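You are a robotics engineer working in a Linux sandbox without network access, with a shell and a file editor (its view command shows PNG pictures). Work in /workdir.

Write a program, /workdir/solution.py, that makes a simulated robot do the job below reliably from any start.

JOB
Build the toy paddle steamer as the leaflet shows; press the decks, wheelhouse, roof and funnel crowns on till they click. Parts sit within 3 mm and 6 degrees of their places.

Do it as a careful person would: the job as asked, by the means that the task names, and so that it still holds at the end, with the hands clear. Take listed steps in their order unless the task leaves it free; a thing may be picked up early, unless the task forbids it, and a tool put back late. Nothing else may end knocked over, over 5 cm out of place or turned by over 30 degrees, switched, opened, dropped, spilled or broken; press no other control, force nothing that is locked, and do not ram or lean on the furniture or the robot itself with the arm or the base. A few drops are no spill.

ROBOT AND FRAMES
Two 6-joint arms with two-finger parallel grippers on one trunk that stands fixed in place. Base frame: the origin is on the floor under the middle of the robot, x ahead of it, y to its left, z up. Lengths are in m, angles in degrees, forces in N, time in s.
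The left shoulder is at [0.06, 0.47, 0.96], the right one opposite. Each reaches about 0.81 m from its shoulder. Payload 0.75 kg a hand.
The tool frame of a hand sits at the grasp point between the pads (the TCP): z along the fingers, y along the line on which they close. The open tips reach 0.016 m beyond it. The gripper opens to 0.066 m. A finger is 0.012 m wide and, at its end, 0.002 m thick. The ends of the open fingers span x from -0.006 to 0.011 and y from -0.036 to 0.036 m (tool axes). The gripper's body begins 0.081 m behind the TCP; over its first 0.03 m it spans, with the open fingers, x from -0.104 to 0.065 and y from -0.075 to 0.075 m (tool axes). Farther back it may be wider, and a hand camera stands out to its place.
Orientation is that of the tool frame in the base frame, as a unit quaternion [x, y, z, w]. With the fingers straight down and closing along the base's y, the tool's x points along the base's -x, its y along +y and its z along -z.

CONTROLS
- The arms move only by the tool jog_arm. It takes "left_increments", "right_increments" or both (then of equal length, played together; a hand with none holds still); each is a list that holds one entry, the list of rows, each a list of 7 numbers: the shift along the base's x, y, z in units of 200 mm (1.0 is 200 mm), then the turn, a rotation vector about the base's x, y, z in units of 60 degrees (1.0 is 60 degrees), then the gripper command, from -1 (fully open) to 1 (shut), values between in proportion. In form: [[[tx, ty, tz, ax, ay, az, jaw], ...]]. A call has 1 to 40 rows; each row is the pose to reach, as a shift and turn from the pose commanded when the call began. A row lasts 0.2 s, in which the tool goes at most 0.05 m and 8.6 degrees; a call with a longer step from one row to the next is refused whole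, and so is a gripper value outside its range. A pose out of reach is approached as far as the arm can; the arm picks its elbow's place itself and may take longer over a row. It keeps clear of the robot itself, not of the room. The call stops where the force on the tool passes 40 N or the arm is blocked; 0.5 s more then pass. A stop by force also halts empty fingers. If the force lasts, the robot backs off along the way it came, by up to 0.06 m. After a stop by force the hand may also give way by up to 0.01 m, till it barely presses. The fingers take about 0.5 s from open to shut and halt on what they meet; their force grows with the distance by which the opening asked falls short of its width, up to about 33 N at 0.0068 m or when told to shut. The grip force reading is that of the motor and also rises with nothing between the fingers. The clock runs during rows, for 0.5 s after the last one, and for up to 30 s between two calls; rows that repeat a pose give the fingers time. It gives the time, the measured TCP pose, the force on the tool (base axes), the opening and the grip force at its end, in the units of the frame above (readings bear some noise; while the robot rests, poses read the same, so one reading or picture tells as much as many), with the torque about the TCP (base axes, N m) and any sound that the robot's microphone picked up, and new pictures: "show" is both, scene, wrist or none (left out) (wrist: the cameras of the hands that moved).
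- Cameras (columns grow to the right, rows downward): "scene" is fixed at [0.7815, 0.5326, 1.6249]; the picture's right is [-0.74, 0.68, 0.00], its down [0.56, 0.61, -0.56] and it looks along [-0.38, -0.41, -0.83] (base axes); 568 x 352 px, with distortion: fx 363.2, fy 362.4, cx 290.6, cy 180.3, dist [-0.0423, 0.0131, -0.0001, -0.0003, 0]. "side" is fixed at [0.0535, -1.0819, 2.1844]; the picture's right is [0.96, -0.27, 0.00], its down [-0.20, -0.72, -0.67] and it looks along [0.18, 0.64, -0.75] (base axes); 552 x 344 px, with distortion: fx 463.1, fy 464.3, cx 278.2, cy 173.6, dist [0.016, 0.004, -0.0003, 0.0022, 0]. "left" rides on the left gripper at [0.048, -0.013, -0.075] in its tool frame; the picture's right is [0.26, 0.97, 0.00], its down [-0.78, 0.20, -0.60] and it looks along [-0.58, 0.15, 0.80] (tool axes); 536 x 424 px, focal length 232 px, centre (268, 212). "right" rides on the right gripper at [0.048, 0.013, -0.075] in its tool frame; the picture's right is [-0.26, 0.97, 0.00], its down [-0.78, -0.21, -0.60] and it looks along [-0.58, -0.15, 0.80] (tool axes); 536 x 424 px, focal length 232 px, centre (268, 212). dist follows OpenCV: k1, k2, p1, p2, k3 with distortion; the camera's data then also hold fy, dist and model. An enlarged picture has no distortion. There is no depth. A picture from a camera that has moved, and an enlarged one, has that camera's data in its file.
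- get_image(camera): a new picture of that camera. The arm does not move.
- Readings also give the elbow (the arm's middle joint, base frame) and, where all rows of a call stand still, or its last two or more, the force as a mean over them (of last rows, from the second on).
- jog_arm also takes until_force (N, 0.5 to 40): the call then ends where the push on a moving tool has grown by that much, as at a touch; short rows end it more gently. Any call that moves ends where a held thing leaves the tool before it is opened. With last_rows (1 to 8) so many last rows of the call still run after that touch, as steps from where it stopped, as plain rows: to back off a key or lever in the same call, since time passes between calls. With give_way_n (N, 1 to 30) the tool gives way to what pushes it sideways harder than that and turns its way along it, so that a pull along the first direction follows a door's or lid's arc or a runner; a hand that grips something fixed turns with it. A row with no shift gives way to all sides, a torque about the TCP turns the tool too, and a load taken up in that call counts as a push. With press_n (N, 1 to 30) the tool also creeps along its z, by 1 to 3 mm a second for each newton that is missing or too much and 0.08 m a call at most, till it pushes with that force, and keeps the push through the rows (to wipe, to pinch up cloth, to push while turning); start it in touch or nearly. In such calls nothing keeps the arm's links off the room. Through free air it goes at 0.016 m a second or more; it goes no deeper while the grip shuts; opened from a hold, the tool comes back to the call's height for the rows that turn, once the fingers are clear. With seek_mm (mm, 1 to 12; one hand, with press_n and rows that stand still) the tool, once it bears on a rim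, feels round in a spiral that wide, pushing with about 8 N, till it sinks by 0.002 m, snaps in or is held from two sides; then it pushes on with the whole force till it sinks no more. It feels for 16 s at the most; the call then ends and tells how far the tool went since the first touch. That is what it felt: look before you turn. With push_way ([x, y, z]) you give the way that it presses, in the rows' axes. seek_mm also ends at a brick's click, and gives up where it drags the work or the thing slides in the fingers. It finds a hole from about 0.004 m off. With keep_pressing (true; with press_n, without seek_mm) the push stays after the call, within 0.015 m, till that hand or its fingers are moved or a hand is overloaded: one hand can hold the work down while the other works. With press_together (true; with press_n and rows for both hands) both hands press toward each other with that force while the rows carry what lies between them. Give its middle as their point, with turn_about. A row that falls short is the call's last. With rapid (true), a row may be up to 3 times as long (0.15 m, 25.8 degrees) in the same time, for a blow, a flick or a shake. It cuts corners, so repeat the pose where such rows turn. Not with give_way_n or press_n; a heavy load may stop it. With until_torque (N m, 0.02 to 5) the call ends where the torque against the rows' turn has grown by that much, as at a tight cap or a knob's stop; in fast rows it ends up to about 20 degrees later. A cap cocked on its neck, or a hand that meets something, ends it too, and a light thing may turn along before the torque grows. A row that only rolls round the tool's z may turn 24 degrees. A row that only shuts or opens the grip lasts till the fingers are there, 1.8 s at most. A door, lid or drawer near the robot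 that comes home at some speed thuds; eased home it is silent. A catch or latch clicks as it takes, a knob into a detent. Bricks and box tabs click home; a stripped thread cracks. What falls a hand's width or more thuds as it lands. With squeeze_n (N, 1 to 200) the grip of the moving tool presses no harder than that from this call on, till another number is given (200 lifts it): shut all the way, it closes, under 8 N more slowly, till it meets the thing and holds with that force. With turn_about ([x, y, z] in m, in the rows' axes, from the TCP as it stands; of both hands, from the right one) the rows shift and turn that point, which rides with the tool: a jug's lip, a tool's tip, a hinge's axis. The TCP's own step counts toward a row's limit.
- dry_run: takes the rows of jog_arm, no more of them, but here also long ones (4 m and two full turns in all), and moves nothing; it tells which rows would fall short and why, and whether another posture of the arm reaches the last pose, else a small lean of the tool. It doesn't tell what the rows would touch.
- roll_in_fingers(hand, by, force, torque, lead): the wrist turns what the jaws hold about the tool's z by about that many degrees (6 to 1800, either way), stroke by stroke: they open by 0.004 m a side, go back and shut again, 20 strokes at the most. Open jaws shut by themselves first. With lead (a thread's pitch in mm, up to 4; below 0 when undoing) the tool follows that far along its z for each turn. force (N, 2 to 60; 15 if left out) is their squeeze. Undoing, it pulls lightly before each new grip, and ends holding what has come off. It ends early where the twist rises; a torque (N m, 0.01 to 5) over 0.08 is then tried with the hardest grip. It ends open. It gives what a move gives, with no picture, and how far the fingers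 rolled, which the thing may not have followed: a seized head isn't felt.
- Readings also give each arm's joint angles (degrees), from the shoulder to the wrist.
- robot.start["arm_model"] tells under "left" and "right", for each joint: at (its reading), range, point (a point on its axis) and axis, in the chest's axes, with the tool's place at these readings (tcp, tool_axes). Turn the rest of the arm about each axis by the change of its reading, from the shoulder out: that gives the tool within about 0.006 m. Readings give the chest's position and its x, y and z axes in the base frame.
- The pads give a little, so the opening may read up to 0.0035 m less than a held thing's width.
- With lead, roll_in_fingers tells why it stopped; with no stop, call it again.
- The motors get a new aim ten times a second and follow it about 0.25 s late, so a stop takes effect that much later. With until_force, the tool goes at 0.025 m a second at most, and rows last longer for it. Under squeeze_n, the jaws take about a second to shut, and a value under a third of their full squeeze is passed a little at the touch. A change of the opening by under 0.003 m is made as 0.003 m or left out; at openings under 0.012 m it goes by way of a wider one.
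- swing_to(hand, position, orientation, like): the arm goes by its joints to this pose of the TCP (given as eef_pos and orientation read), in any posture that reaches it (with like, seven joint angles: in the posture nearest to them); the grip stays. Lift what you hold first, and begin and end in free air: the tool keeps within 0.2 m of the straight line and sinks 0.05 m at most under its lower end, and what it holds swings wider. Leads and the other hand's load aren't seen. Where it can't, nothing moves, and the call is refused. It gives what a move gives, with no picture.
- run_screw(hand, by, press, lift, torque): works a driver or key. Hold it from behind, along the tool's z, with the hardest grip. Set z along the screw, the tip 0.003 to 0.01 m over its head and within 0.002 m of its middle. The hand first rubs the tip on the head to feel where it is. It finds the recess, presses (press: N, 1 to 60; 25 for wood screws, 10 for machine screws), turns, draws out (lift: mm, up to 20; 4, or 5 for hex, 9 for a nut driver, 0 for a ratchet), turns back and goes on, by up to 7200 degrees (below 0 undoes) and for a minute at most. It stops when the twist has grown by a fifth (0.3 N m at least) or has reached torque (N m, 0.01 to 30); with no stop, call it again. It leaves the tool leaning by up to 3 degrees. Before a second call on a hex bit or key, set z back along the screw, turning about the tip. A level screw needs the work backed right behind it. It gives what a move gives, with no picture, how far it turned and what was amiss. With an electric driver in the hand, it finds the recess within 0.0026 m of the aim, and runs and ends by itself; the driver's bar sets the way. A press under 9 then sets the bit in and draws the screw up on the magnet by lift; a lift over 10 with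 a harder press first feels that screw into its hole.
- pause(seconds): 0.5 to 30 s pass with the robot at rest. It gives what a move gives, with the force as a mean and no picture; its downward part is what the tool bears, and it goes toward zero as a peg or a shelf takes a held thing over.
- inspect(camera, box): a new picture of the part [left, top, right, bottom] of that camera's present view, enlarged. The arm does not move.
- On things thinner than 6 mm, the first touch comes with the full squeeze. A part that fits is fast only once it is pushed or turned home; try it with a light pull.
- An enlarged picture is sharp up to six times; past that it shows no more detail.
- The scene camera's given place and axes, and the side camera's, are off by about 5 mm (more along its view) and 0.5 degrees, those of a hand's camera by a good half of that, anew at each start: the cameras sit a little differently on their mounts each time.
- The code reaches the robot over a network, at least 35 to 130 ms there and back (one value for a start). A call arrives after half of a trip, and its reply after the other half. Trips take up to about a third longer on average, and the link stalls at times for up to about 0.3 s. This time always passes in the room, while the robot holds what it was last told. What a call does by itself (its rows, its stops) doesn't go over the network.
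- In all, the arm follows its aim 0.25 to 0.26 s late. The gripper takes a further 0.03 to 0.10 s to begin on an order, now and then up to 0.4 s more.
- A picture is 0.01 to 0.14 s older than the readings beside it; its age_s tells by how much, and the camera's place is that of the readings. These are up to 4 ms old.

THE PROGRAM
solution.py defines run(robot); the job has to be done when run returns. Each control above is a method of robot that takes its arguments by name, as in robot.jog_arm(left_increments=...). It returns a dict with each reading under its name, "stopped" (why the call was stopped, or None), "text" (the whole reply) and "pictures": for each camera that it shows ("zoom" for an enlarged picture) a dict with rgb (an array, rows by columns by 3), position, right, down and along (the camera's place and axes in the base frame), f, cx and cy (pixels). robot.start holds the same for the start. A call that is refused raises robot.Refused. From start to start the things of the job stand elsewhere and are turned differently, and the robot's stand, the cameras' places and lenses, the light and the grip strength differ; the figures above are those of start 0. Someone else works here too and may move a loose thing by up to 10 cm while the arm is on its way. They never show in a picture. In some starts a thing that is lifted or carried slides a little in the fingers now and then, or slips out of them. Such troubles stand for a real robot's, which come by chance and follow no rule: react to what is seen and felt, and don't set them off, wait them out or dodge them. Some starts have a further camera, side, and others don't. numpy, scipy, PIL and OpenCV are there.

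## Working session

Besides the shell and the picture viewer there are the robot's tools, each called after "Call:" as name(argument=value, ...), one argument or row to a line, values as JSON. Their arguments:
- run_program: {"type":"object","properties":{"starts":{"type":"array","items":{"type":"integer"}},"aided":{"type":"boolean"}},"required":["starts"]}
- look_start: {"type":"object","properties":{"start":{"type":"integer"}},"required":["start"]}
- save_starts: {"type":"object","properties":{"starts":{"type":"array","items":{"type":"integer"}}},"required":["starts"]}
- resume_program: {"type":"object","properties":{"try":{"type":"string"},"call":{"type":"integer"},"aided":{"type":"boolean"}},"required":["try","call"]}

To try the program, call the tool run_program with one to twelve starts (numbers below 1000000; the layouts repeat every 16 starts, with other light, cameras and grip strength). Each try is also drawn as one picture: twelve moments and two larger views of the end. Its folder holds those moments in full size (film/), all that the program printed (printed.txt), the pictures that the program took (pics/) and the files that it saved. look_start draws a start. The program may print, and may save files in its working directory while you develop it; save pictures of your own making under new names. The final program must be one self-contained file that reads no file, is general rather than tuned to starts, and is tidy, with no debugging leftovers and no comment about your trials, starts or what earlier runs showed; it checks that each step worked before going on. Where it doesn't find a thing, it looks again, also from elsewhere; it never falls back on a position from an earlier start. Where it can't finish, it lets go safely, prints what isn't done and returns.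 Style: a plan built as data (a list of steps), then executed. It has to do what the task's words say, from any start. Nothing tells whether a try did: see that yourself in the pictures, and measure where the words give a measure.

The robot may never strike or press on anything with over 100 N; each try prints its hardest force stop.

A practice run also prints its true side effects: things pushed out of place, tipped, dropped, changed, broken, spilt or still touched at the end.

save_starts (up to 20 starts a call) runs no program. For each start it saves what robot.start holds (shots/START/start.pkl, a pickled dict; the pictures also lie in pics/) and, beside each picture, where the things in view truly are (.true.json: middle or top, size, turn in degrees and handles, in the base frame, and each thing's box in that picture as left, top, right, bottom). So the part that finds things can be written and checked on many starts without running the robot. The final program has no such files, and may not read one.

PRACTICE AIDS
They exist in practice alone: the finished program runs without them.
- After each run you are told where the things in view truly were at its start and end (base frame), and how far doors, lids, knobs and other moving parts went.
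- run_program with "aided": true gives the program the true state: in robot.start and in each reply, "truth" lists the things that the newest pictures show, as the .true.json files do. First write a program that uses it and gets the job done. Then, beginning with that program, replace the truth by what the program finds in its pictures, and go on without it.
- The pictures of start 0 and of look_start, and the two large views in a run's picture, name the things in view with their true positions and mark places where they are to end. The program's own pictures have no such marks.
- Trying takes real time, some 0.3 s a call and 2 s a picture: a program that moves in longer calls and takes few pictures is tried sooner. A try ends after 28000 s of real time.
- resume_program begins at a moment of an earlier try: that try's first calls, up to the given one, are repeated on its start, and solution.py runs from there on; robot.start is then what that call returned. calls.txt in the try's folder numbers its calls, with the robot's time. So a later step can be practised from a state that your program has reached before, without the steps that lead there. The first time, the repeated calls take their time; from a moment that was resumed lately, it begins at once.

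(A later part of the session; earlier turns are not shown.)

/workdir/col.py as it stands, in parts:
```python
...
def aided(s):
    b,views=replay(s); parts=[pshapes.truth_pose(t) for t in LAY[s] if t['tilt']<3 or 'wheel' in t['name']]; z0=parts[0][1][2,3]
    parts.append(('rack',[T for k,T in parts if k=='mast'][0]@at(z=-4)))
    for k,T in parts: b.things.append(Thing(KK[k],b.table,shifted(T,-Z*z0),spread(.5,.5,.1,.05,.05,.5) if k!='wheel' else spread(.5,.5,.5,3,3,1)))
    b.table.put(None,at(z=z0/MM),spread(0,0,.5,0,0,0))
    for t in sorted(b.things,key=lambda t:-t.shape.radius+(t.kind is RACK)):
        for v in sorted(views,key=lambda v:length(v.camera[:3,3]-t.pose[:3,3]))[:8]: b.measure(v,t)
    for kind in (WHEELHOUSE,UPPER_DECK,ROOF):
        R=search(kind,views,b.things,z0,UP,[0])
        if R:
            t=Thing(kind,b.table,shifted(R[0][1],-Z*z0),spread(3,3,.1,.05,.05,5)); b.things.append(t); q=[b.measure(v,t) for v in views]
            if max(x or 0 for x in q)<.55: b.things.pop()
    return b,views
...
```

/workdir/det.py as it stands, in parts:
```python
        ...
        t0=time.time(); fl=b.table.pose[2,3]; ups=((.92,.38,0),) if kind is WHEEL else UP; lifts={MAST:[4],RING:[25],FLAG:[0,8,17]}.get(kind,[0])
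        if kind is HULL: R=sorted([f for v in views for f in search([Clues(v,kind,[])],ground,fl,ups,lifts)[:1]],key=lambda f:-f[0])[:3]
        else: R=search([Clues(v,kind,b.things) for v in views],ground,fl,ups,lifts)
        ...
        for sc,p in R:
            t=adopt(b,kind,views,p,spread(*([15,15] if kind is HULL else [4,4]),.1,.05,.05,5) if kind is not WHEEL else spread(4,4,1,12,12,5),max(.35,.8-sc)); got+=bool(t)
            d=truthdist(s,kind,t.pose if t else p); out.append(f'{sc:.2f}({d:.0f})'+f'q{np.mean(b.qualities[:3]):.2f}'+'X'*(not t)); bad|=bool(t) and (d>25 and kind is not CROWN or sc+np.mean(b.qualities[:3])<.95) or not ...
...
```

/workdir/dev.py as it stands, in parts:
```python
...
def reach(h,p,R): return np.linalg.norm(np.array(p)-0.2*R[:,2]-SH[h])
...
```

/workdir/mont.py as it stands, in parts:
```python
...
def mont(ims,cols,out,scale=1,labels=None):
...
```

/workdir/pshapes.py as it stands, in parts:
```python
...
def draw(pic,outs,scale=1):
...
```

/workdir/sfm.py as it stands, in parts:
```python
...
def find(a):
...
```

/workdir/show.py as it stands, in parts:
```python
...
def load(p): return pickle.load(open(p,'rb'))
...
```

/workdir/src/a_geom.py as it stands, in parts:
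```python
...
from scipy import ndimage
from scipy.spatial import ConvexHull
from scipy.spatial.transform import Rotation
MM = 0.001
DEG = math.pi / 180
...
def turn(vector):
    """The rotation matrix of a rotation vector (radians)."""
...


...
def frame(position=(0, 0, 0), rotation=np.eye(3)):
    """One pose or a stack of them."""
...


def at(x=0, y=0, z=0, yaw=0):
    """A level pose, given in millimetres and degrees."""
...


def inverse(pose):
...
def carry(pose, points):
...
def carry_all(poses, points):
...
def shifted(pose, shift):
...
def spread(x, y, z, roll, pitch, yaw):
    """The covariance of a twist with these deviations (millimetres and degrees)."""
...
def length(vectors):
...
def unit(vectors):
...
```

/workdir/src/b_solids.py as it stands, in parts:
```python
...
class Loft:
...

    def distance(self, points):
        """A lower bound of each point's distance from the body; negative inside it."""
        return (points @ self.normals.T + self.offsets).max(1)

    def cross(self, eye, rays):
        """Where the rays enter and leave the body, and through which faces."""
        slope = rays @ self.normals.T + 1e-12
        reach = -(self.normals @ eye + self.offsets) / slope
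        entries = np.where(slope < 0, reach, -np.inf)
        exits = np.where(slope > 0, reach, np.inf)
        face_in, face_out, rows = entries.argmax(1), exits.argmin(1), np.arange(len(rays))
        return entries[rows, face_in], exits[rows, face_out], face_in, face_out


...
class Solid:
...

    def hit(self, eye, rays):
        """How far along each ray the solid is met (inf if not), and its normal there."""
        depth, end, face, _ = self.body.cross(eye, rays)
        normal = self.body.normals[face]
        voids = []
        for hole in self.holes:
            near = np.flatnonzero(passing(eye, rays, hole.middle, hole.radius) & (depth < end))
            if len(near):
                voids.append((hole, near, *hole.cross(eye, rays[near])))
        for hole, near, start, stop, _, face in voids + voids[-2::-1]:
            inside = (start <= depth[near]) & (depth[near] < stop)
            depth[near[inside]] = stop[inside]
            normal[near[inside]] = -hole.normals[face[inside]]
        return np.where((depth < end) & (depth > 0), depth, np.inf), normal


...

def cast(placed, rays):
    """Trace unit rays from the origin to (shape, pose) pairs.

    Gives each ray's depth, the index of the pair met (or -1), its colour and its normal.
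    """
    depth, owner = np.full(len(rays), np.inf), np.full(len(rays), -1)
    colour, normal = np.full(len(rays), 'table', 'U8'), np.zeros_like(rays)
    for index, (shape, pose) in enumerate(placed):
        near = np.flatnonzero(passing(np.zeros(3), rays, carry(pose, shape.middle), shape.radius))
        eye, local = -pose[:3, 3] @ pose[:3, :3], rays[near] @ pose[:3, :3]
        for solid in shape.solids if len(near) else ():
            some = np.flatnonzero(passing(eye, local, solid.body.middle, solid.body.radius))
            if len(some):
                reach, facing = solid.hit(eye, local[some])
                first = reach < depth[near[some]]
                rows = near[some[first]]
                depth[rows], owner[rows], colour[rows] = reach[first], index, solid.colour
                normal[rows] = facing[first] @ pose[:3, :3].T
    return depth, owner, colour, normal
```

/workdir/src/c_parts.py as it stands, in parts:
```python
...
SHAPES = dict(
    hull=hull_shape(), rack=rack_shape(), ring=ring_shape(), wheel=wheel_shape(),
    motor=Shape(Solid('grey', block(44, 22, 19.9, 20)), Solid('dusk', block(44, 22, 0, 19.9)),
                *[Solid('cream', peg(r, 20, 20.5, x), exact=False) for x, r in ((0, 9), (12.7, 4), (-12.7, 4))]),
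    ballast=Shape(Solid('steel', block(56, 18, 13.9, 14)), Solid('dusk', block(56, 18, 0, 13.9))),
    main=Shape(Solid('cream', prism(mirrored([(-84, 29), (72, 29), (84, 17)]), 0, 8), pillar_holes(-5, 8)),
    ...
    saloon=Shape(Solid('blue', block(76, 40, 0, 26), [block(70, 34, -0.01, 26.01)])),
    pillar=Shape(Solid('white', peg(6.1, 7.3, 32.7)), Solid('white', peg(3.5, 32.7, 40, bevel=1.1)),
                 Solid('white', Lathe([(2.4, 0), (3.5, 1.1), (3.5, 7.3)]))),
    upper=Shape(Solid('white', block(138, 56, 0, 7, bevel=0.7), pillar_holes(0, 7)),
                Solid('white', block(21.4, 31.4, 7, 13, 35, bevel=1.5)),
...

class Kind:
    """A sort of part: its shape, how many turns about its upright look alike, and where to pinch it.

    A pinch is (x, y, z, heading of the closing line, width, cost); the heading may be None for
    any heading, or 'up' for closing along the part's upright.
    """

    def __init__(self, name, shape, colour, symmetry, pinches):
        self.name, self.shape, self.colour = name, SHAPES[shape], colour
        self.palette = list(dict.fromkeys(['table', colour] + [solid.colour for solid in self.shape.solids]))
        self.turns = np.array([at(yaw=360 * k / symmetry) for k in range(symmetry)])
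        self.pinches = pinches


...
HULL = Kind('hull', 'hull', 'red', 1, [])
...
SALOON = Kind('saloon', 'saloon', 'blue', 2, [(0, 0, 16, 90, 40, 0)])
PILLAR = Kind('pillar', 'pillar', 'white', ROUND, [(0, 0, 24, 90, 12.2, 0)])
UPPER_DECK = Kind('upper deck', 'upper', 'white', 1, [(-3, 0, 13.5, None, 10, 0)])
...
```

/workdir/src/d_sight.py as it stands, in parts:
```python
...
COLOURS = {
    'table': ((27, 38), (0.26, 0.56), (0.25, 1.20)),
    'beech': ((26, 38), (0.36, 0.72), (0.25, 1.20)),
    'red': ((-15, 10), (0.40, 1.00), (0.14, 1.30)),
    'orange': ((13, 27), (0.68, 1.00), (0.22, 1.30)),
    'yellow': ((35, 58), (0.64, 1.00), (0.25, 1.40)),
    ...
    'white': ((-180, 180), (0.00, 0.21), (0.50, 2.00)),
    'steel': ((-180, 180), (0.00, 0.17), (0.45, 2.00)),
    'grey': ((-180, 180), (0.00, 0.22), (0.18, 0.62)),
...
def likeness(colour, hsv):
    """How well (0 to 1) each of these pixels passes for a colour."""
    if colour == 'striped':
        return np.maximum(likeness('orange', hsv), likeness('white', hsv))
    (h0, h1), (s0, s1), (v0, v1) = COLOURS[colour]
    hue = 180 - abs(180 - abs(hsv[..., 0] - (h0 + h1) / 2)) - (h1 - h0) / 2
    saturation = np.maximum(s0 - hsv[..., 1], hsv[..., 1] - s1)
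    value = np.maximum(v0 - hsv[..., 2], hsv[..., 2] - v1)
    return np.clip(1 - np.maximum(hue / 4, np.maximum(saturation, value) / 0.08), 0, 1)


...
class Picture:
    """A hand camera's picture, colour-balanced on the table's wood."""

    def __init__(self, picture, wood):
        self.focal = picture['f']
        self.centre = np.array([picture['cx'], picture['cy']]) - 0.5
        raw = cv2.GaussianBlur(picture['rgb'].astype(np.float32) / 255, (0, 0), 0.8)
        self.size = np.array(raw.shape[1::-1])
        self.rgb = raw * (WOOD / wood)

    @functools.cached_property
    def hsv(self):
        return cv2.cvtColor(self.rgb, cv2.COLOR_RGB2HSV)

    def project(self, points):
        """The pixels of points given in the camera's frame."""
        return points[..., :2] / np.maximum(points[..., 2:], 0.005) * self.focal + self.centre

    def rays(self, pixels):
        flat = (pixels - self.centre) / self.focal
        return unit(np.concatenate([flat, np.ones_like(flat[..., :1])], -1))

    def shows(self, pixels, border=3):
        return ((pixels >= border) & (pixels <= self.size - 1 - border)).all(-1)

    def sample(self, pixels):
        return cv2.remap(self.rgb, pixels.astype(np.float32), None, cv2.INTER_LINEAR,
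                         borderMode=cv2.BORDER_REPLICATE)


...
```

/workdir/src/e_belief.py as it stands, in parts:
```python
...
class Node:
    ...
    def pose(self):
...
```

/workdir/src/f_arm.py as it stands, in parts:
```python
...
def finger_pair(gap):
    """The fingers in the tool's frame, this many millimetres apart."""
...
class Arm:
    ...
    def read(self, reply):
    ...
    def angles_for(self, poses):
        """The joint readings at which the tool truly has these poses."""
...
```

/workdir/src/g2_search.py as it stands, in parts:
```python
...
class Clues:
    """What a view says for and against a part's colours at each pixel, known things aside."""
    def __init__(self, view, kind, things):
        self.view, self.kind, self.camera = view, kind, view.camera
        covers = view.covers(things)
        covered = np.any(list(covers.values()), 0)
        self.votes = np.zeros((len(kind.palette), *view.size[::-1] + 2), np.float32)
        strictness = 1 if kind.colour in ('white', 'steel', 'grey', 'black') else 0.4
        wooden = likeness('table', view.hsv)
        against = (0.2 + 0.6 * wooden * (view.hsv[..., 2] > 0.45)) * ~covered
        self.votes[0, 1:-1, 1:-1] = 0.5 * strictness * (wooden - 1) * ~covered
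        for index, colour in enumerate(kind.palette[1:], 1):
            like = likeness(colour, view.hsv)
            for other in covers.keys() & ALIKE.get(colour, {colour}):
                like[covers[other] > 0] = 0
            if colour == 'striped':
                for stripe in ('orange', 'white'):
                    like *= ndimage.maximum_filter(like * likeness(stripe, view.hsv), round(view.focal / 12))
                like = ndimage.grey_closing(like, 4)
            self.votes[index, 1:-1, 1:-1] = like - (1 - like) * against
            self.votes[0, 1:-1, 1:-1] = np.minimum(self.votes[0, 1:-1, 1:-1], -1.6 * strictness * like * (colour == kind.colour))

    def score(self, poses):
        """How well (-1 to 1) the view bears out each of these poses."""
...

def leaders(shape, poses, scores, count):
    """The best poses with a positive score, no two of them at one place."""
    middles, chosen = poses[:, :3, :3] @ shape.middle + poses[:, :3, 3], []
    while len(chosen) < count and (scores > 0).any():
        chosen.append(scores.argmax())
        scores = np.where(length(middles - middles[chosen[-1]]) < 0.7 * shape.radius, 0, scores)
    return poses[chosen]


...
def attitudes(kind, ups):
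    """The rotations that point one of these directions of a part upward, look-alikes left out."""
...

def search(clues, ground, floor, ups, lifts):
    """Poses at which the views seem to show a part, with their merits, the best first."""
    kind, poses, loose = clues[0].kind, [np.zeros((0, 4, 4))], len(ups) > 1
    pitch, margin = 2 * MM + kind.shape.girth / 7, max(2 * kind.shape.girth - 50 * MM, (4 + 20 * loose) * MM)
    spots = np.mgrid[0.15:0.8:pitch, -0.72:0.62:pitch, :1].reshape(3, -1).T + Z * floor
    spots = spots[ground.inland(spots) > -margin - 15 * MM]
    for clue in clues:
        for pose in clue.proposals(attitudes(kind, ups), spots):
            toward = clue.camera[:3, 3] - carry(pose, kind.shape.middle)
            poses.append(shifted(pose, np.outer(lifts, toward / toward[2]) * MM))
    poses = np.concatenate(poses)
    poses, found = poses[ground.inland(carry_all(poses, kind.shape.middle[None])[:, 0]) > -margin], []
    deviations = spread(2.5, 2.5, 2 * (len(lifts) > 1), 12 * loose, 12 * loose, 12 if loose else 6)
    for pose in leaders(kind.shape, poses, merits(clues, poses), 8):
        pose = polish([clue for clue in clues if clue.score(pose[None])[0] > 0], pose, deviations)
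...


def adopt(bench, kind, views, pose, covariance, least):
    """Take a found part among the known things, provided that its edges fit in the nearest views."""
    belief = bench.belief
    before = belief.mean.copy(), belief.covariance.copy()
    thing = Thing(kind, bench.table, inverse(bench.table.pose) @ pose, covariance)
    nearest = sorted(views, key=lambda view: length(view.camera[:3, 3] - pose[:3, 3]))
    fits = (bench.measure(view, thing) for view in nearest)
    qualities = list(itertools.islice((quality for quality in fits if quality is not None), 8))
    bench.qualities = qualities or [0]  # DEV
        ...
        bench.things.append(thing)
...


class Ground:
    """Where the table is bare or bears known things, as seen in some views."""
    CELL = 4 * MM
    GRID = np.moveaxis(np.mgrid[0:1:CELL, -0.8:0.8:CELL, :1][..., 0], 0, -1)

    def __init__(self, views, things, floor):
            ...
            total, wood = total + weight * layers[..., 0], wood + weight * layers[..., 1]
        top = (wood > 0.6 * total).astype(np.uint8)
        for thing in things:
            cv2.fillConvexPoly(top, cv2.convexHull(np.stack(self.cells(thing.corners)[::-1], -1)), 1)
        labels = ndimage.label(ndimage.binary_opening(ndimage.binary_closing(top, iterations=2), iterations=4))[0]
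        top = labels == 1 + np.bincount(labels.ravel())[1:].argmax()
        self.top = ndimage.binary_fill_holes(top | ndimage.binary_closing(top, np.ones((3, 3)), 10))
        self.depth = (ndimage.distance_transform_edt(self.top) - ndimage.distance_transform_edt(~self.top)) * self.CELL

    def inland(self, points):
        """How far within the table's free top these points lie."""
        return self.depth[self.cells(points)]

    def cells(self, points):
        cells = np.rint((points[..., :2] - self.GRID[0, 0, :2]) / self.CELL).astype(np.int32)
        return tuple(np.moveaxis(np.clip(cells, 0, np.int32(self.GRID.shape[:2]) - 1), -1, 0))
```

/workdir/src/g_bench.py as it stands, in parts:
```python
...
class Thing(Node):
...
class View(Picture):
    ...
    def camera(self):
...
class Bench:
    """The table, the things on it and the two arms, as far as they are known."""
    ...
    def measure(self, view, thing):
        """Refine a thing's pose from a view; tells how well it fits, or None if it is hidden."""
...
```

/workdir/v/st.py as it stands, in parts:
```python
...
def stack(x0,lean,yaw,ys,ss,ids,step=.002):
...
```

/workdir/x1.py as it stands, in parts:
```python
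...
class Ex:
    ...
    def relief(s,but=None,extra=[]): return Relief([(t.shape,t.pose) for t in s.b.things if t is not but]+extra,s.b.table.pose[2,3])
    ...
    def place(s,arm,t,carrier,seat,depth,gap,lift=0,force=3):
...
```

```bash
cd /workdir && cat > diag2.py <<'E'
from col import *
from mont import mont
rows=[]
for a in sys.argv[1:]:
    s,k,*j=a.split(':'); s=int(s); kind=KK[k]; b,views=aided(s); t=[t for t in b.things if t.kind is kind][int(j[0]) if j else 0]; n=0; Q=[]
    for v in sorted(views,key=lambda v:length(v.camera[:3,3]-t.pose[:3,3])):
        FITS.clear(); q=b.measure(v,t)
        if q is None or n==4: continue
        p=carry(inverse(v.camera)@t.pose,t.shape.middle); u=v.project(p); r=max(30,1.4*t.shape.radius*v.focal/p[2]); M=np.array([[75/r/3,0,75-u[0]*75/r],[0,75/r/3,75-u[1]*75/r]])
        rows.append(cv2.warpAffine(pshapes.draw(v,FITS,3),M,(150,150))); n+=1; Q.append(q)
    rows+=[np.zeros((150,150),np.uint8)]*(4-n); print(a,np.round(Q,2))
mont(rows,8,'v/a.png')
E
python diag2.py 7:mast 12:motor 2:wheel 15:wheel 0:pillar:0 0:pillar:1 0:pillar:2 0:pillar:3
```

```text
Traceback (most recent call last):
  File "/workdir/diag2.py", line 5, in <module>
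    s,k,*j=a.split(':'); s=int(s); kind=KK[k]; b,views=aided(s); t=[t for t in b.things if t.kind is kind][int(j[0]) if j else 0]; n=0; Q=[]
                                                       ~~~~~^^^
  File "/workdir/col.py", line 11, in aided
    R=search(kind,views,b.things,z0,UP,[0])
TypeError: search() takes 5 positional arguments but 6 were given
```

View /workdir/v/a.png

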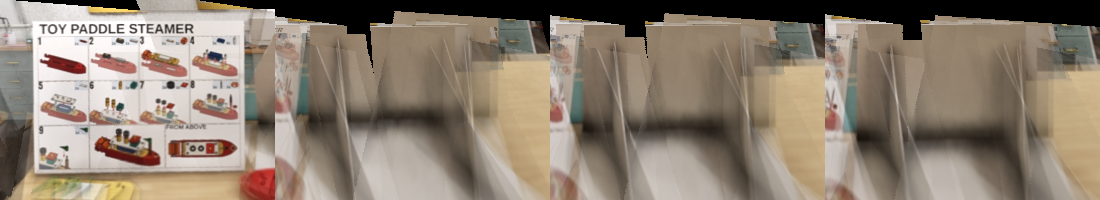

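```bash
cd /workdir && sed -i 's/search(kind,views,b.things,z0,UP,\[0\])/search([Clues(v,kind,b.things) for v in views],Ground(views,b.things,z0),z0,UP,[0])/; s/spread(.5,.5,.5,3,3,1)/spread(.5,.5,.5,12,12,1)/' col.py && python diag2.py 7:mast 12:motor 2:wheel 15:wheel 0:pillar:0 0:pillar:1 0:pillar:2 0:pillar:3
```

```text
7:mast [1.   0.5  0.8  0.92]
12:motor [0.84 0.87 0.78 0.96]
2:wheel [0.6  0.59 0.73 0.72]
15:wheel [0.66 0.8  0.73 0.57]
0:pillar:0 [0.84]
0:pillar:1 [0.86 0.78 0.93 0.63]
0:pillar:2 [0.94 0.34 0.74 0.7 ]
0:pillar:3 [0.66 0.62 0.49]
```

View /workdir/v/a.png

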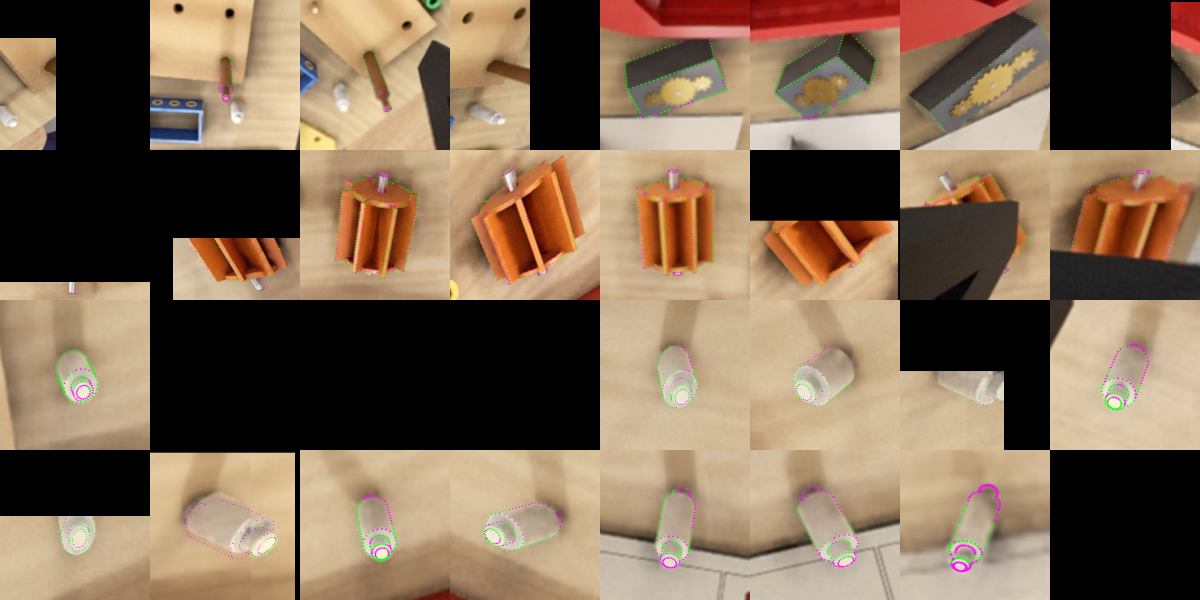

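```bash
cd /workdir && python - <<'E'
s=open('src/d_sight.py').read()
s=s.replace("    'steel':","    'pale': ((-180, 180), (0.00, 0.28), (0.45, 2.00)),\n    'steel':")
s=s.replace('''    def project(self, points):''','''    def map_of(self, colour):
        """How well each pixel passes for a colour, its surroundings considered."""
        like = likeness(colour, self.hsv)
        if colour == 'striped':
            for stripe in ('orange', 'white'):
                like *= ndimage.maximum_filter(like * likeness(stripe, self.hsv), round(self.focal / 12))
            like = ndimage.grey_closing(like, 5)
        if colour == 'pale':
            around = cv2.medianBlur((self.hsv[..., 1] * 255).astype(np.uint8), min(round(self.focal / 5) | 1, 255))
            like *= np.clip((np.minimum(around / 255, 0.4) - self.hsv[..., 1] - 0.035) / 0.05, 0, 1)
        return like

    def project(self, points):''')
open('src/d_sight.py','w').write(s)
s=open('src/c_parts.py').read()
a=s.index("    pillar=Shape"); b=s.index("    upper=Shape")
s=s[:a]+s[a:b].replace("'white'","'pale'")+s[b:]
s=s.replace("'pillar', 'white'","'pillar', 'pale'")
open('src/c_parts.py','w').write(s)
s=open('src/g2_search.py').read()
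a=s.index("            if colour == 'striped':"); b=s.index("            self.votes[index")
s=s[:a]+s[b:]
s=s.replace("like = likeness(colour, view.hsv)\n","like = view.map_of(colour)\n").replace("in ('white', 'steel', 'grey', 'black')","in ('white', 'pale', 'steel', 'grey', 'black')")
a=s.index("ALIKE = "); b=s.index("def leaders")
s=s[:a]+s[b:]
s=s.replace("@functools.cache\ndef silhouette","""LIGHT = {'white', 'pale', 'steel', 'striped'}
ALIKE = {'white': LIGHT, 'pale': LIGHT | {'grey'}, 'steel': LIGHT | {'grey'}, 'striped': LIGHT | {'orange'},
         'grey': LIGHT | {'grey', 'black'}, 'brown': {'brown', 'orange', 'red'}, 'yellow': {'yellow', 'orange'},
         'cream': {'cream', 'yellow'}, 'dusk': set(COLOURS), 'black': set(COLOURS) - {'white', 'cream'}}


@functools.cache\ndef silhouette""")
s=s.replace("def adopt(bench, kind, views,","def adopt(bench, clues,").replace("Thing(kind, bench.table","Thing(clues[0].kind, bench.table")
s=s.replace('''    nearest = sorted(views, key=lambda view: length(view.camera[:3, 3] - pose[:3, 3]))
    fits = (bench.measure(view, thing) for view in nearest)
''','''    scores = np.array([clue.score(pose[None])[0] for clue in clues])
    fits = (bench.measure(clues[index].view, thing) for index in np.argsort(-scores) if scores[index])
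''').replace("in the nearest views","in the best views")
open('src/g2_search.py','w').write(s)
s=open('det.py').read()
s=s.replace("        if kind is HULL: R=","        clues=[Clues(v,kind,b.things) for v in views]\n        if kind is HULL: R=").replace("search([Clues(v,kind,b.things) for v in views],","search(clues,").replace("for v in views for f in search([Clues(v,kind,[])]","for c in clues for f in search([c]").replace("adopt(b,kind,views,","adopt(b,clues,")
open('det.py','w').write(s)
E
time (python det.py 0 1 2 3 4 5 6 7 > v/d0.txt & python det.py 8 9 10 11 12 13 14 15 > v/d1.txt; wait); cat v/d0.txt v/d1.txt | tr '\n' ' '
cat > lay.py <<'E'
from x1 import *
from mont import mont
import c_parts,types
BY={k.name:k for k in vars(c_parts).values() if isinstance(k,Kind)}
def loadlay(s):
    T,g=pickle.load(open(f'/workdir/v/lay{s}.pkl','rb')); b=Bench(types.SimpleNamespace(start=pickle.load(open('/workdir/shots/0/start.pkl','rb')))); b.ground=g
    for n,p in T: b.things.append(Thing(BY[n],b.table,p,spread(1,1,0,0,0,1)))
    return b
COL=dict(red=(0,0,200),cream=(120,220,230),blue=(200,60,0),teal=(150,150,0),orange=(0,120,255),white=(255,255,255),pale=(255,255,255),yellow=(0,200,255),brown=(20,60,110),steel=(200,200,200),striped=(150,150,255),grey=(90,90,90),black=(0,0,0),green=(0,170,0),beech=(90,140,190))
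def drawlay(b,extra=(),sc=.3):
    px=lambda P:np.rint(np.stack([(.52-P[...,1]),(.78-P[...,0])],-1)*1000*sc).astype(np.int32)
    g=np.mgrid[.78:.15:-.001/sc,.52:-.62:-.001/sc].transpose(1,2,0); im=np.where((b.ground.inland(g)>0)[...,None],(130,160,170),(60,60,60)).astype(np.uint8).copy()
    for t in b.things: cv2.fillConvexPoly(im,cv2.convexHull(px(t.corners)),COL[t.kind.colour])
    for S in SHOULDERS.values():
        for r in (.59,.69): cv2.circle(im,tuple(px(S).tolist()),int(r*1000*sc),(0,0,0))
    for shape,p in extra: cv2.polylines(im,[cv2.convexHull(px(carry(p,shape.corners)))],True,(255,0,255),2)
    return im
if __name__=='__main__': mont([drawlay(loadlay(s)) for s in range(16)],4,'v/a.png',1,range(16))
E
python lay.py
```

```text
== layout 0 pillar       0.63(1)q0.83 0.61(1)q0.74 0.47(1)q0.83 0.28(79)q0.25X 0.21(159)q0.31X 0.17(73)q0.15X == layout 1 == layout 2 == layout 3 == layout 4 == layout 5 == layout 6 == layout 7 == layout 8 == layout 9 flag         0.63(12)q0.34X 0.60(6)q0.24X 0.58(12)q0.34X == layout 10 == layout 11 == layout 12 == layout 13 == layout 14 saloon       0.32(13)q0.46X 0.31(204)q0.29X 0.28(133)q0.26X == layout 15 
real	1m37.508s
user	3m3.990s
sys	0m3.143s
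```

View /workdir/v/a.png

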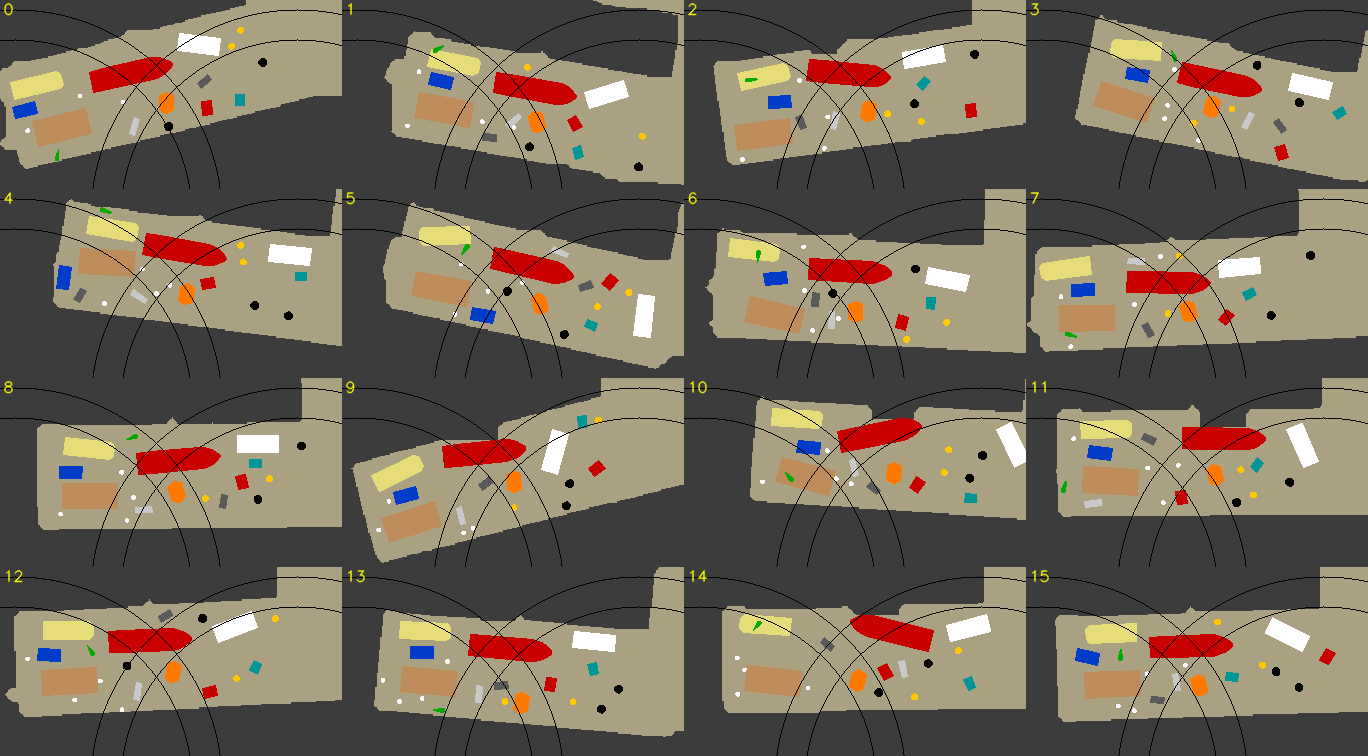

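```bash
cd /workdir && cp -r src old/src_ctx4a && python - <<'E'
s=open('src/b_solids.py').read()
s=s.replace('''    def hit(self, eye, rays):''','''    def distance(self, points):
        return np.max([self.body.distance(points)] + [-hole.distance(points) for hole in self.holes], 0)

    def hit(self, eye, rays):''')
open('src/b_solids.py','w').write(s)

s=open('src/c_parts.py').read()
s=s[:s.index("class Kind:")]+'''def pinches(width, heading, heights, places=((0, 0, 0),), cost=0):
    """Ways to pinch a part at these heights, the best first, and at these (x, y, cost).

    The heading is that of the closing line: None for any, 'up' for along the part's upright.
    """
    return [((x, y, z), heading, width, cost + extra + 0.6 * rank)
            for rank, z in enumerate(heights) for x, y, extra in places]


class Kind:
    """A sort of part.

    `symmetry` turns about its upright look alike, and so does a `reversible` one upside down.
    It rests with its direction `up` upward, at first `lifts` above the table.
    """

    def __init__(self, name, shape, colour, pinches=(), symmetry=1, reversible=False, up=(0, 0, 1), lifts=(0,)):
        self.name, self.shape, self.colour = name, SHAPES[shape], colour
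        self.pinches, self.symmetry, self.up, self.lifts = pinches, symmetry, up, lifts
        self.palette = list(dict.fromkeys(['table', colour] + [solid.colour for solid in self.shape.solids]))
        overs = [at(), frame(2 * Z * self.shape.middle[2], turn(X * math.pi))][:1 + reversible]
        self.turns = np.array([over @ at(yaw=360 * k / symmetry) for over in overs for k in range(symmetry)])


ROUND = 24
HULL = Kind('hull', 'hull', 'red',
            pinches(10, 90, [19], [(x, y, abs(x - 10) / 40) for x in (-25, 10, 45) for y in (31, -31)]))
RACK = Kind('rack', 'rack', 'beech')
MOTOR = Kind('motor', 'motor', 'grey', pinches(22, 90, [10, 12.5, 15]) + pinches(44, 0, [10], cost=3), 2)
BALLAST = Kind('ballast', 'ballast', 'steel', pinches(18, 90, [7, 9, 11]) + pinches(56, 0, [7], cost=4), 2, True)
MAIN_DECK = Kind('main deck', 'main', 'cream',
                 pinches(33.4, 90, [11, 12.3, 13.6], [(-3, 0, 0), (-27, 0, 1), (17, 0, 1)]))
WHEEL = Kind('paddle wheel', 'wheel', 'orange', pinches(49.4, 'up', [0], [(9.2, 3.8, 0), (12, 5, 0.7)]), 8, True,
             up=(0.924, 0.383, 0))
SALOON = Kind('saloon', 'saloon', 'blue', pinches(40, 90, [13, 17], [(0, 0, 0), (20, 0, 1), (-20, 0, 1)])
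              + pinches(3, 0, [17], [(36.5, 0, 5), (-36.5, 0, 5)]), 2, True)
PILLAR = Kind('pillar', 'pillar', 'pale', pinches(12.2, 90, [23, 27, 19]), ROUND, True)
UPPER_DECK = Kind('upper deck', 'upper', 'white',
                  pinches(10, None, [11, 13], [(-3, 0, 0), (-37, 0, 3)]) + pinches(31.4, 90, [10.5], [(35, 0, 3)]))
FUNNEL = Kind('funnel', 'funnel', 'yellow', pinches(19, 90, [30, 22, 36]), ROUND)
WHEELHOUSE = Kind('wheelhouse', 'house', 'teal', pinches(38, 90, [12, 17]) + pinches(28, 0, [12, 17]), 2, True)
CROWN = Kind('crown', 'crown', 'black', pinches(26, 90, [5.5, 7.5]), ROUND)
ROOF = Kind('roof', 'roof', 'red', pinches(12.2, None, [13, 15]) + pinches(44, 90, [6.5], cost=1), 2)
MAST = Kind('mast', 'mast', 'brown', pinches(11.6, 90, [58, 45]), ROUND, lifts=(4,))
RING = Kind('life ring', 'ring', 'striped', pinches(26, 90, [2.5, 4, 5]), ROUND, True, lifts=(25,))
FLAG = Kind('flag', 'flag', 'green', pinches(12.8, None, [8, 11]), 1, True, lifts=(0, 8, 17.5))

# What lies on the table, in the order in which it is easiest to find.
KIT = [HULL, MAIN_DECK, WHEEL, UPPER_DECK, ROOF, FUNNEL, FUNNEL, MAST, RING, RACK, SALOON, WHEELHOUSE,
       BALLAST, MOTOR, PILLAR, PILLAR, PILLAR, PILLAR, CROWN, CROWN, FLAG]
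'''
open('src/c_parts.py','w').write(s)

s=open('src/g2_search.py').read()
s=s.replace('''        for thing in things:
            cv2.fillConvexPoly(top, cv2.convexHull(np.stack(self.cells(thing.corners)[::-1], -1)), 1)
''','').replace("top = (wood > 0.6 * total).astype(np.uint8)","top = (wood > 0.6 * total) | self.under(thing.corners for thing in things)")
a=s.index("        self.top = ndimage"); b=s.index("    def inland")
s=s[:a]+'''        top = ndimage.binary_fill_holes(top | ndimage.binary_closing(top, np.ones((3, 3)), 10))
        self.depth = (ndimage.distance_transform_edt(top) - ndimage.distance_transform_edt(~top)) * self.CELL
        nearest = ndimage.distance_transform_edt(~top, return_indices=True)[1]
        rows, columns = np.indices(top.shape)
        self.behind = np.where(rows - nearest[0] > abs(columns - nearest[1]), -self.depth, 0).astype(np.float32)

    def under(self, outlines):
        """The cells beneath any of these sets of corners."""
        mask = np.zeros(self.GRID.shape[:2], np.uint8)
        for corners in outlines:
            cv2.fillConvexPoly(mask, cv2.convexHull(np.stack(self.cells(corners)[::-1], -1)), 1)
        return mask > 0

'''+s[b:]
s=s.replace('''    """Where the table is bare or bears known things, as seen in some views."""''','''    """Where the table is bare or bears known things, as seen in some views.

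    What lies behind that top is taken for leaflet stands.
    """''')
open('src/g2_search.py','w').write(s)
E
cat > src/h_plan.py <<'E'
from g2_search import *


# ---------------------------------------------------------------- keeping clear of things

CLEARANCES = np.array([0, 1, 2, 3, 5, 8]) * MM
CROWDING = np.array([np.inf, 12, 5, 2.5, 1, 0.4, 0])    # the cost of keeping none, one, ... of them
STAND_SLOPE, STAND_HEIGHT = 2.0, 0.28


class Relief:
    """The height of the table, the leaflet stands and some things, on a grid of millimetres."""

    def __init__(self, placed, ground, floor):
        self.ground, self.corner = ground, ground.GRID[0, 0, :2]
        behind = cv2.resize(ground.behind, None, fx=ground.CELL / MM, fy=ground.CELL / MM)
        heights = np.minimum(STAND_SLOPE * (behind - 3 * MM).clip(0), STAND_HEIGHT) + np.float32(floor)
        self.layers = [heights]
        for shape, pose in placed:
            cells = self.cells(carry(pose, shape.corners))
            (x0, y0), (x1, y1) = np.min(cells, 1), np.max(cells, 1) + 1
            beneath = np.mgrid[x0:x1, y0:y1].reshape(2, -1).T * MM + self.corner
            eye = carry(pose, shape.middle) + 100 * Z
            rays = unit(np.insert(beneath, 2, floor, 1) - eye)
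            top = eye[2] + cast([(shape, shifted(pose, -eye))], rays)[0] * rays[:, 2]
            heights[x0:x1, y0:y1] = np.maximum(heights[x0:x1, y0:y1], top.reshape(x1 - x0, y1 - y0))
        for step in np.diff(CLEARANCES):
            disc = cv2.getStructuringElement(cv2.MORPH_ELLIPSE, (2 * round(step / MM) + 1,) * 2)
            self.layers.append(cv2.dilate(self.layers[-1], disc) + np.float32(step / 2))

    def cells(self, points):
        return tuple(np.clip((points[..., axis] - self.corner[axis]) / MM + 0.5, 0, size - 1).astype(int)
                     for axis, size in enumerate(self.layers[0].shape))

    def headroom(self, points, layer=-1):
        """How far each set of points could sink before it touches a layer."""
        return (points[..., 2] - self.layers[layer][self.cells(points)]).min(-1)

    def crowding(self, poses, gap):
        """The cost of the clearance that the hand keeps at each of these poses."""
        fingers, body = carry_all(poses, finger_points(round(gap / MM))), carry_all(poses, HAND_BODY)
        cells = np.ravel_multi_index(self.cells(fingers), self.layers[0].shape)
        cost = CROWDING[sum((fingers[..., 2] > layer.take(cells)).all(-1) for layer in self.layers)]
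        overhang = self.ground.behind[self.ground.cells(body[..., ::5, :])].max(-1)
        return np.where(self.headroom(body) > 0, cost + overhang / 0.04, np.inf)


@functools.cache
def finger_points(gap):
    """Points on the fingers, in the tool's frame, when they are this many millimetres apart."""
    points = []
    for solid in finger_pair(gap).solids:
        first, last = solid.body.outlines[[0, -1]]
        for share in (0, 0.05, 0.12, 0.2, 0.3, 0.42, 0.56, 0.7, 0.85) if solid.exact else (0, 0.3, 0.6):
            outline = (first + share * (last - first)) * (1 if solid.exact else (1.3, 1, 1))
            count = 2 if solid.exact and share < 0.25 else 4
            points += [outline + k / count * (np.roll(outline, 1, 0) - outline) for k in range(count)]
    return np.concatenate(points)


def box_points(x0, x1, half_y, z0, z1):
    """Points on the sides and the front of a box in the tool's frame (mm)."""
    grid = np.mgrid[x0:x1:1j * ((x1 - x0) // 18 + 2), -half_y:half_y:1j * (half_y // 9 + 2), z0:z1:1j * ((z0 - z1) // 22 + 2)]
    shell = np.ones(grid.shape[1:], bool)
    shell[1:-1, 1:-1, 1:] = False
    return grid[:, shell].T * MM


HAND_BODY = np.concatenate([box_points(-28, 28, 77, -79, -112), box_points(36, 70, 34, -64, -112),
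                            box_points(-106, -36, 32, -84, -140), box_points(-40, 45, 40, -125, -215)])


@functools.cache
def skin_points(shape):
    """Points all over the convex skin of a shape."""
    hull = ConvexHull(shape.corners)
    shares = np.random.default_rng(0).dirichlet([0.6] * 3, 300)
    points = np.r_[shape.corners, (shares @ hull.points[hull.simplices]).reshape(-1, 3)]
    return points[np.unique(points // (7 * MM), axis=0, return_index=True)[1]]


# ---------------------------------------------------------------- choosing grasps

LOWEST = np.array([-120, -70, -55, -165, 19, -165]) * DEG
HIGHEST = np.array([120, 75, 80, 165, 118, 165]) * DEG
OPENINGS = ((16 * MM, 0), (10 * MM, 0.3), (6 * MM, 1))      # how much wider than a part to open, and the cost


@dataclass
class Grasps:
    poses: np.ndarray       # of the tool in the part's frame, by grasp and by look-alike turn of the part
    widths: np.ndarray
    costs: np.ndarray       # by grasp and by opening


@functools.cache
def grasps_of(kind):
    """All the ways in which the hand can hold a part without touching the rest of it."""
    poses, widths, costs = [], [], []
    pitches = Rotation.from_rotvec(np.outer(np.arange(0, 360, 5), Y * DEG)).as_matrix()
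    for point, heading, width, cost in kind.pinches:
        if heading == 'up':
            bases = [turn(X * 90 * DEG), turn(-X * 90 * DEG)]
        else:
            headings = np.arange(0, 360, 15) if heading is None else np.array([heading, heading + 180])
            bases = [turn(Z * (angle - 90) * DEG) for angle in headings[:max(1, len(headings) // kind.symmetry)]]
        rotations = (np.array(bases)[:, None] @ pitches).reshape(-1, 3, 3)
        for pose in frame(np.array(point) * MM - rotations @ PINCH, rotations):
            row = []
            for spare, extra in OPENINGS[::-1]:
                points = carry(pose, finger_points(round(min(width * MM + spare, WIDEST) / MM)))
                if any(kind.shape.contains(points + shift * MM) for shift in (pose[:3, 2] / 2, 2 * pose[:3, 1], -2 * pose[:3, 1])):
                    break
                row.insert(0, cost + extra)
            if row and not kind.shape.contains(carry(pose, HAND_BODY)):
                poses.append(kind.turns @ pose)
                widths.append(width * MM)
                costs.append([np.inf] * (len(OPENINGS) - len(row)) + row)
    return Grasps(np.array(poses), np.array(widths), np.array(costs))


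def strain(arm, poses):
    """How awkward these tool poses, and those a little above them, are for the arm; inf if out of reach."""
    result, downward = np.full(poses.shape[:-2], np.inf), poses[..., 2, 2] < -0.5
    poses = poses[downward]
    sight = unit(poses[:, :3, :3] @ (PINCH - arm.camera.base[:3, 3]))
    total = (np.arccos(np.minimum(-poses[:, 2, 2], 1)) / (22 * DEG)) ** 2 + 5 * np.maximum(-sight[:, 2] - 0.85, 0)
    for lift in (0, 50):
        angles = arm.angles_for(at(z=lift) @ poses)
        spare = np.minimum(angles - LOWEST, HIGHEST - angles).min(-1)
        total += np.where(spare > 0, np.exp(-abs(spare) / (8 * DEG)), np.inf)
    result[downward] = total
    return result


@dataclass
class Holds:
    """For each grasp of a part at one pose: its cost, the tool's pose and the gap to open to."""
    costs: np.ndarray
    tools: np.ndarray
    gaps: np.ndarray


def holds(arm, relief, grasps, pose, skews=(0,)):
    """Rate the grasps of a part at a pose; the closing fingers may have to turn it by one of `skews`."""
    count, pinch = len(grasps.poses), frame(PINCH)
    square = pose @ grasps.poses @ pinch
    poses = np.concatenate([frame(square[..., :3, 3], turn(Z * skew * DEG) @ square[..., :3, :3]) for skew in skews], 1)
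    poses = poses @ inverse(pinch)
    strains = strain(arm, poses) + np.repeat(np.abs(skews) / 2, square.shape[1])
    costs, gaps = np.full(strains.shape, np.inf), np.zeros(strains.shape)
    for width, (opening, (spare, _)) in itertools.product(set(grasps.widths), enumerate(OPENINGS)):
        least = strains + np.where(grasps.widths == width, grasps.costs[:, opening], np.inf)[:, None]
        for column in np.argsort(least, 1).T:
            rows = np.flatnonzero(least[np.arange(count), column] + 0.2 < costs.min(1))
            if not len(rows):
                break
            chosen, gap = (rows, column[rows]), min(width + spare, WIDEST)
            total = least[chosen] + relief.crowding(poses[chosen], gap)
            gaps[chosen] = np.where(total < costs[chosen], gap, gaps[chosen])
            costs[chosen] = np.minimum(total, costs[chosen])
    best = np.arange(count), costs.argmin(1)
    return Holds(costs[best], poses[best], gaps[best])


# ---------------------------------------------------------------- choosing places and routes

HANDLING = 5    # the cost of one more pick and place


def stretch(arm, points):
    """A quick guess at the strain of working at these points."""
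    distance = length((points - SHOULDERS[arm.side])[..., :2])
    return (np.maximum(distance - 0.53, 0.3 - distance).clip(0) / 0.07) ** 2


def places(kind, ups, ground, floor, taken):
    """Poses at which a part could rest on the table, by attitude and spot, and the room around each."""
    rotations = attitudes(kind, ups)
    spots = ground.GRID[::4, ::4][ground.depth[::4, ::4] > 30 * MM]
    heights = floor - (kind.shape.corners @ rotations[:, 2].T).min(0)
    poses = frame(spots + heights[:, None, None] * Z, rotations[:, None])
    room = np.minimum(ndimage.distance_transform_edt(~ground.under(taken)) * ground.CELL, ground.depth)
    outline = skin_points(kind.shape)
    outline = outline[::1 + len(outline) // 150]
    return poses, np.array([room[ground.cells(carry_all(row, outline))].min(-1) for row in poses])


def resting_places(bench, thing, ups, taken):
    """A choice of free places for a part that suit either arm or both, and what each costs."""
    poses, room = places(thing.kind, ups, bench.ground, bench.floor, taken)
    costs = np.where(room > 8 * MM, 8 * np.exp(-room.clip(0) / 0.022), np.inf)
    costs += 3 * length(poses[..., :3, 3] - thing.pose[:3, 3]) + 5 * np.exp(-bench.ground.inland(poses[..., 3]) / 0.03)
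    left, right = (stretch(arm, poses[..., :3, 3]) for arm in bench.arms)
    chosen = {pair for guess in (2 * left, left + right, 2 * right) for pair in enumerate((costs + guess).argmin(1))}
    return [(poses[pair], costs[pair]) for pair in sorted(chosen) if costs[pair] < np.inf]


@dataclass
class Leg:
    """One pick and place."""
    arm: Arm
    grasp: np.ndarray       # the tool's pose in the part's frame
    width: float
    gap: float
    target: int             # which stop it leads to
    cost: float             # of the whole route


def first_leg(arms, thing, stops):
    """The start of the cheapest way to bring a part from the first stop to the last, or None.

    A stop is (pose, the relief around it, its cost).
    """
    grasps = grasps_of(thing.kind)
    skews = (0,) if thing.kind.symmetry == ROUND and thing.upright else (0, 5, -5, 10, -10, 16, -16, 22, -22)
    rated = [[holds(arm, relief, grasps, pose, (0,) if index else skews) for index, (pose, relief, _) in enumerate(stops)]
             for arm in arms]
    costs = np.array([[hold.costs for hold in row] for row in rated])
    legs = np.array([(costs[:, [start]] + costs).min((0, 2)) for start in range(len(stops))])
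    legs += HANDLING + np.array([cost for _, _, cost in stops])
    totals, following = csgraph.dijkstra(legs.T, indices=len(stops) - 1, return_predecessors=True)
    if totals[0] == np.inf:
        return None
    side, grasp = np.unravel_index((costs[:, 0] + costs[:, following[0]]).argmin(), costs[:, 0].shape)
    hold = rated[side][0]
    return Leg(arms[side], inverse(thing.pose) @ hold.tools[grasp], grasps.widths[grasp], hold.gaps[grasp],
               following[0], totals[0])
E
python - <<'E'
s=open('/workdir/src/a_geom.py').read()
s=s.replace("from scipy.spatial import ConvexHull","from scipy.sparse import csgraph\nfrom scipy.spatial import ConvexHull")
open('/workdir/src/a_geom.py','w').write(s)
s=open('/workdir/src/b_solids.py').read()
s=s.replace('''    def distance(self, points):
        return np.max([self.body.distance(points)] + [-hole.distance(points) for hole in self.holes], 0)

''','')
a=s.index("    def distance(self, points):"); b=s.index("    def cross(")
s=s[:a]+'''    def encloses(self, points):
        return (points @ self.normals.T + self.offsets < 0).all(1)

'''+s[b:]
s=s.replace('''

def cast(''','''
    def contains(self, points):
        """Whether any of the points lies within the shape."""
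        for solid in self.solids:
            inside = points[length(points - solid.body.middle) < solid.body.radius]
            inside = inside[solid.body.encloses(inside)]
            for hole in solid.holes if len(inside) else ():
                inside = inside[~hole.encloses(inside)]
            if len(inside):
                return True
        return False


def cast(''')
open('/workdir/src/b_solids.py','w').write(s)
E
python - <<'E'
import pickle
m=pickle.load(open('/workdir/shots/0/start.pkl','rb'))['arm_model']['left']
print([(j['at'],j['range']) for j in m['joints']] if 'joints' in m else m)
from x1 import *
for k in dict.fromkeys(KIT):
    if k.pinches: t=time.time(); g=grasps_of(k); print(k.name,g.poses.shape,'%.1fs'%(time.time()-t),end='; ')
print(len(HAND_BODY),len(finger_points(20)))
E
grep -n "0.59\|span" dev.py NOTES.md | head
```

```text
{'at': [31.99, 7.63, 0.0, 80.65, 0.07, 93.0, 31.81], 'range': [[-175.0, 175.0], [-104.0, 70.0], [0.0, 0.0], [2.0, 178.0], [-175.0, 175.0], [-105.0, 126.0], [-175.0, 175.0]], 'point': [[0.06, 0.47, -0.0481], [0.06, 0.47, 0.0], [0.06, 0.47, 0.0], [0.1439, 0.4176, 0.2894], [0.3134, 0.3117, 0.2954], [0.3982, 0.2587, 0.2984], [0.3961, 0.2599, 0.1937]], 'axis': [[0.0, 0.0, -1.0], [0.5298, 0.8481, 0.0], [0.0, 0.0, 0.0], [0.5298, 0.8481, 0.0], [-0.8477, 0.5296, -0.03], [0.5298, 0.8481, -0.0012], [0.0196, -0.0108, 0.9997]], 'slides': [False, False, False, False, False, False, False], 'tcp': [0.3943, 0.2609, 0.0987], 'tool_axes': [[-0.9998, 0.0023, 0.0188], [0.0025, 0.9999, 0.0108], [-0.0188, 0.0108, -0.9998]]}
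hull (204, 1, 4, 4) 0.6s; main deck (248, 1, 4, 4) 0.3s; paddle wheel (210, 16, 4, 4) 0.4s; upper deck (1727, 1, 4, 4) 2.7s; roof (372, 2, 4, 4) 0.4s; funnel (216, 24, 4, 4) 0.2s; mast (144, 24, 4, 4) 0.1s; life ring (216, 48, 4, 4) 0.1s; saloon (498, 4, 4, 4) 0.2s; wheelhouse (288, 4, 4, 4) 0.1s; ballast (288, 4, 4, 4) 0.1s; motor (288, 2, 4, 4) 0.3s; pillar (216, 48, 4, 4) 0.2s; crown (144, 24, 4, 4) 0.0s; flag (1716, 2, 4, 4) 0.9s; 362 320
```

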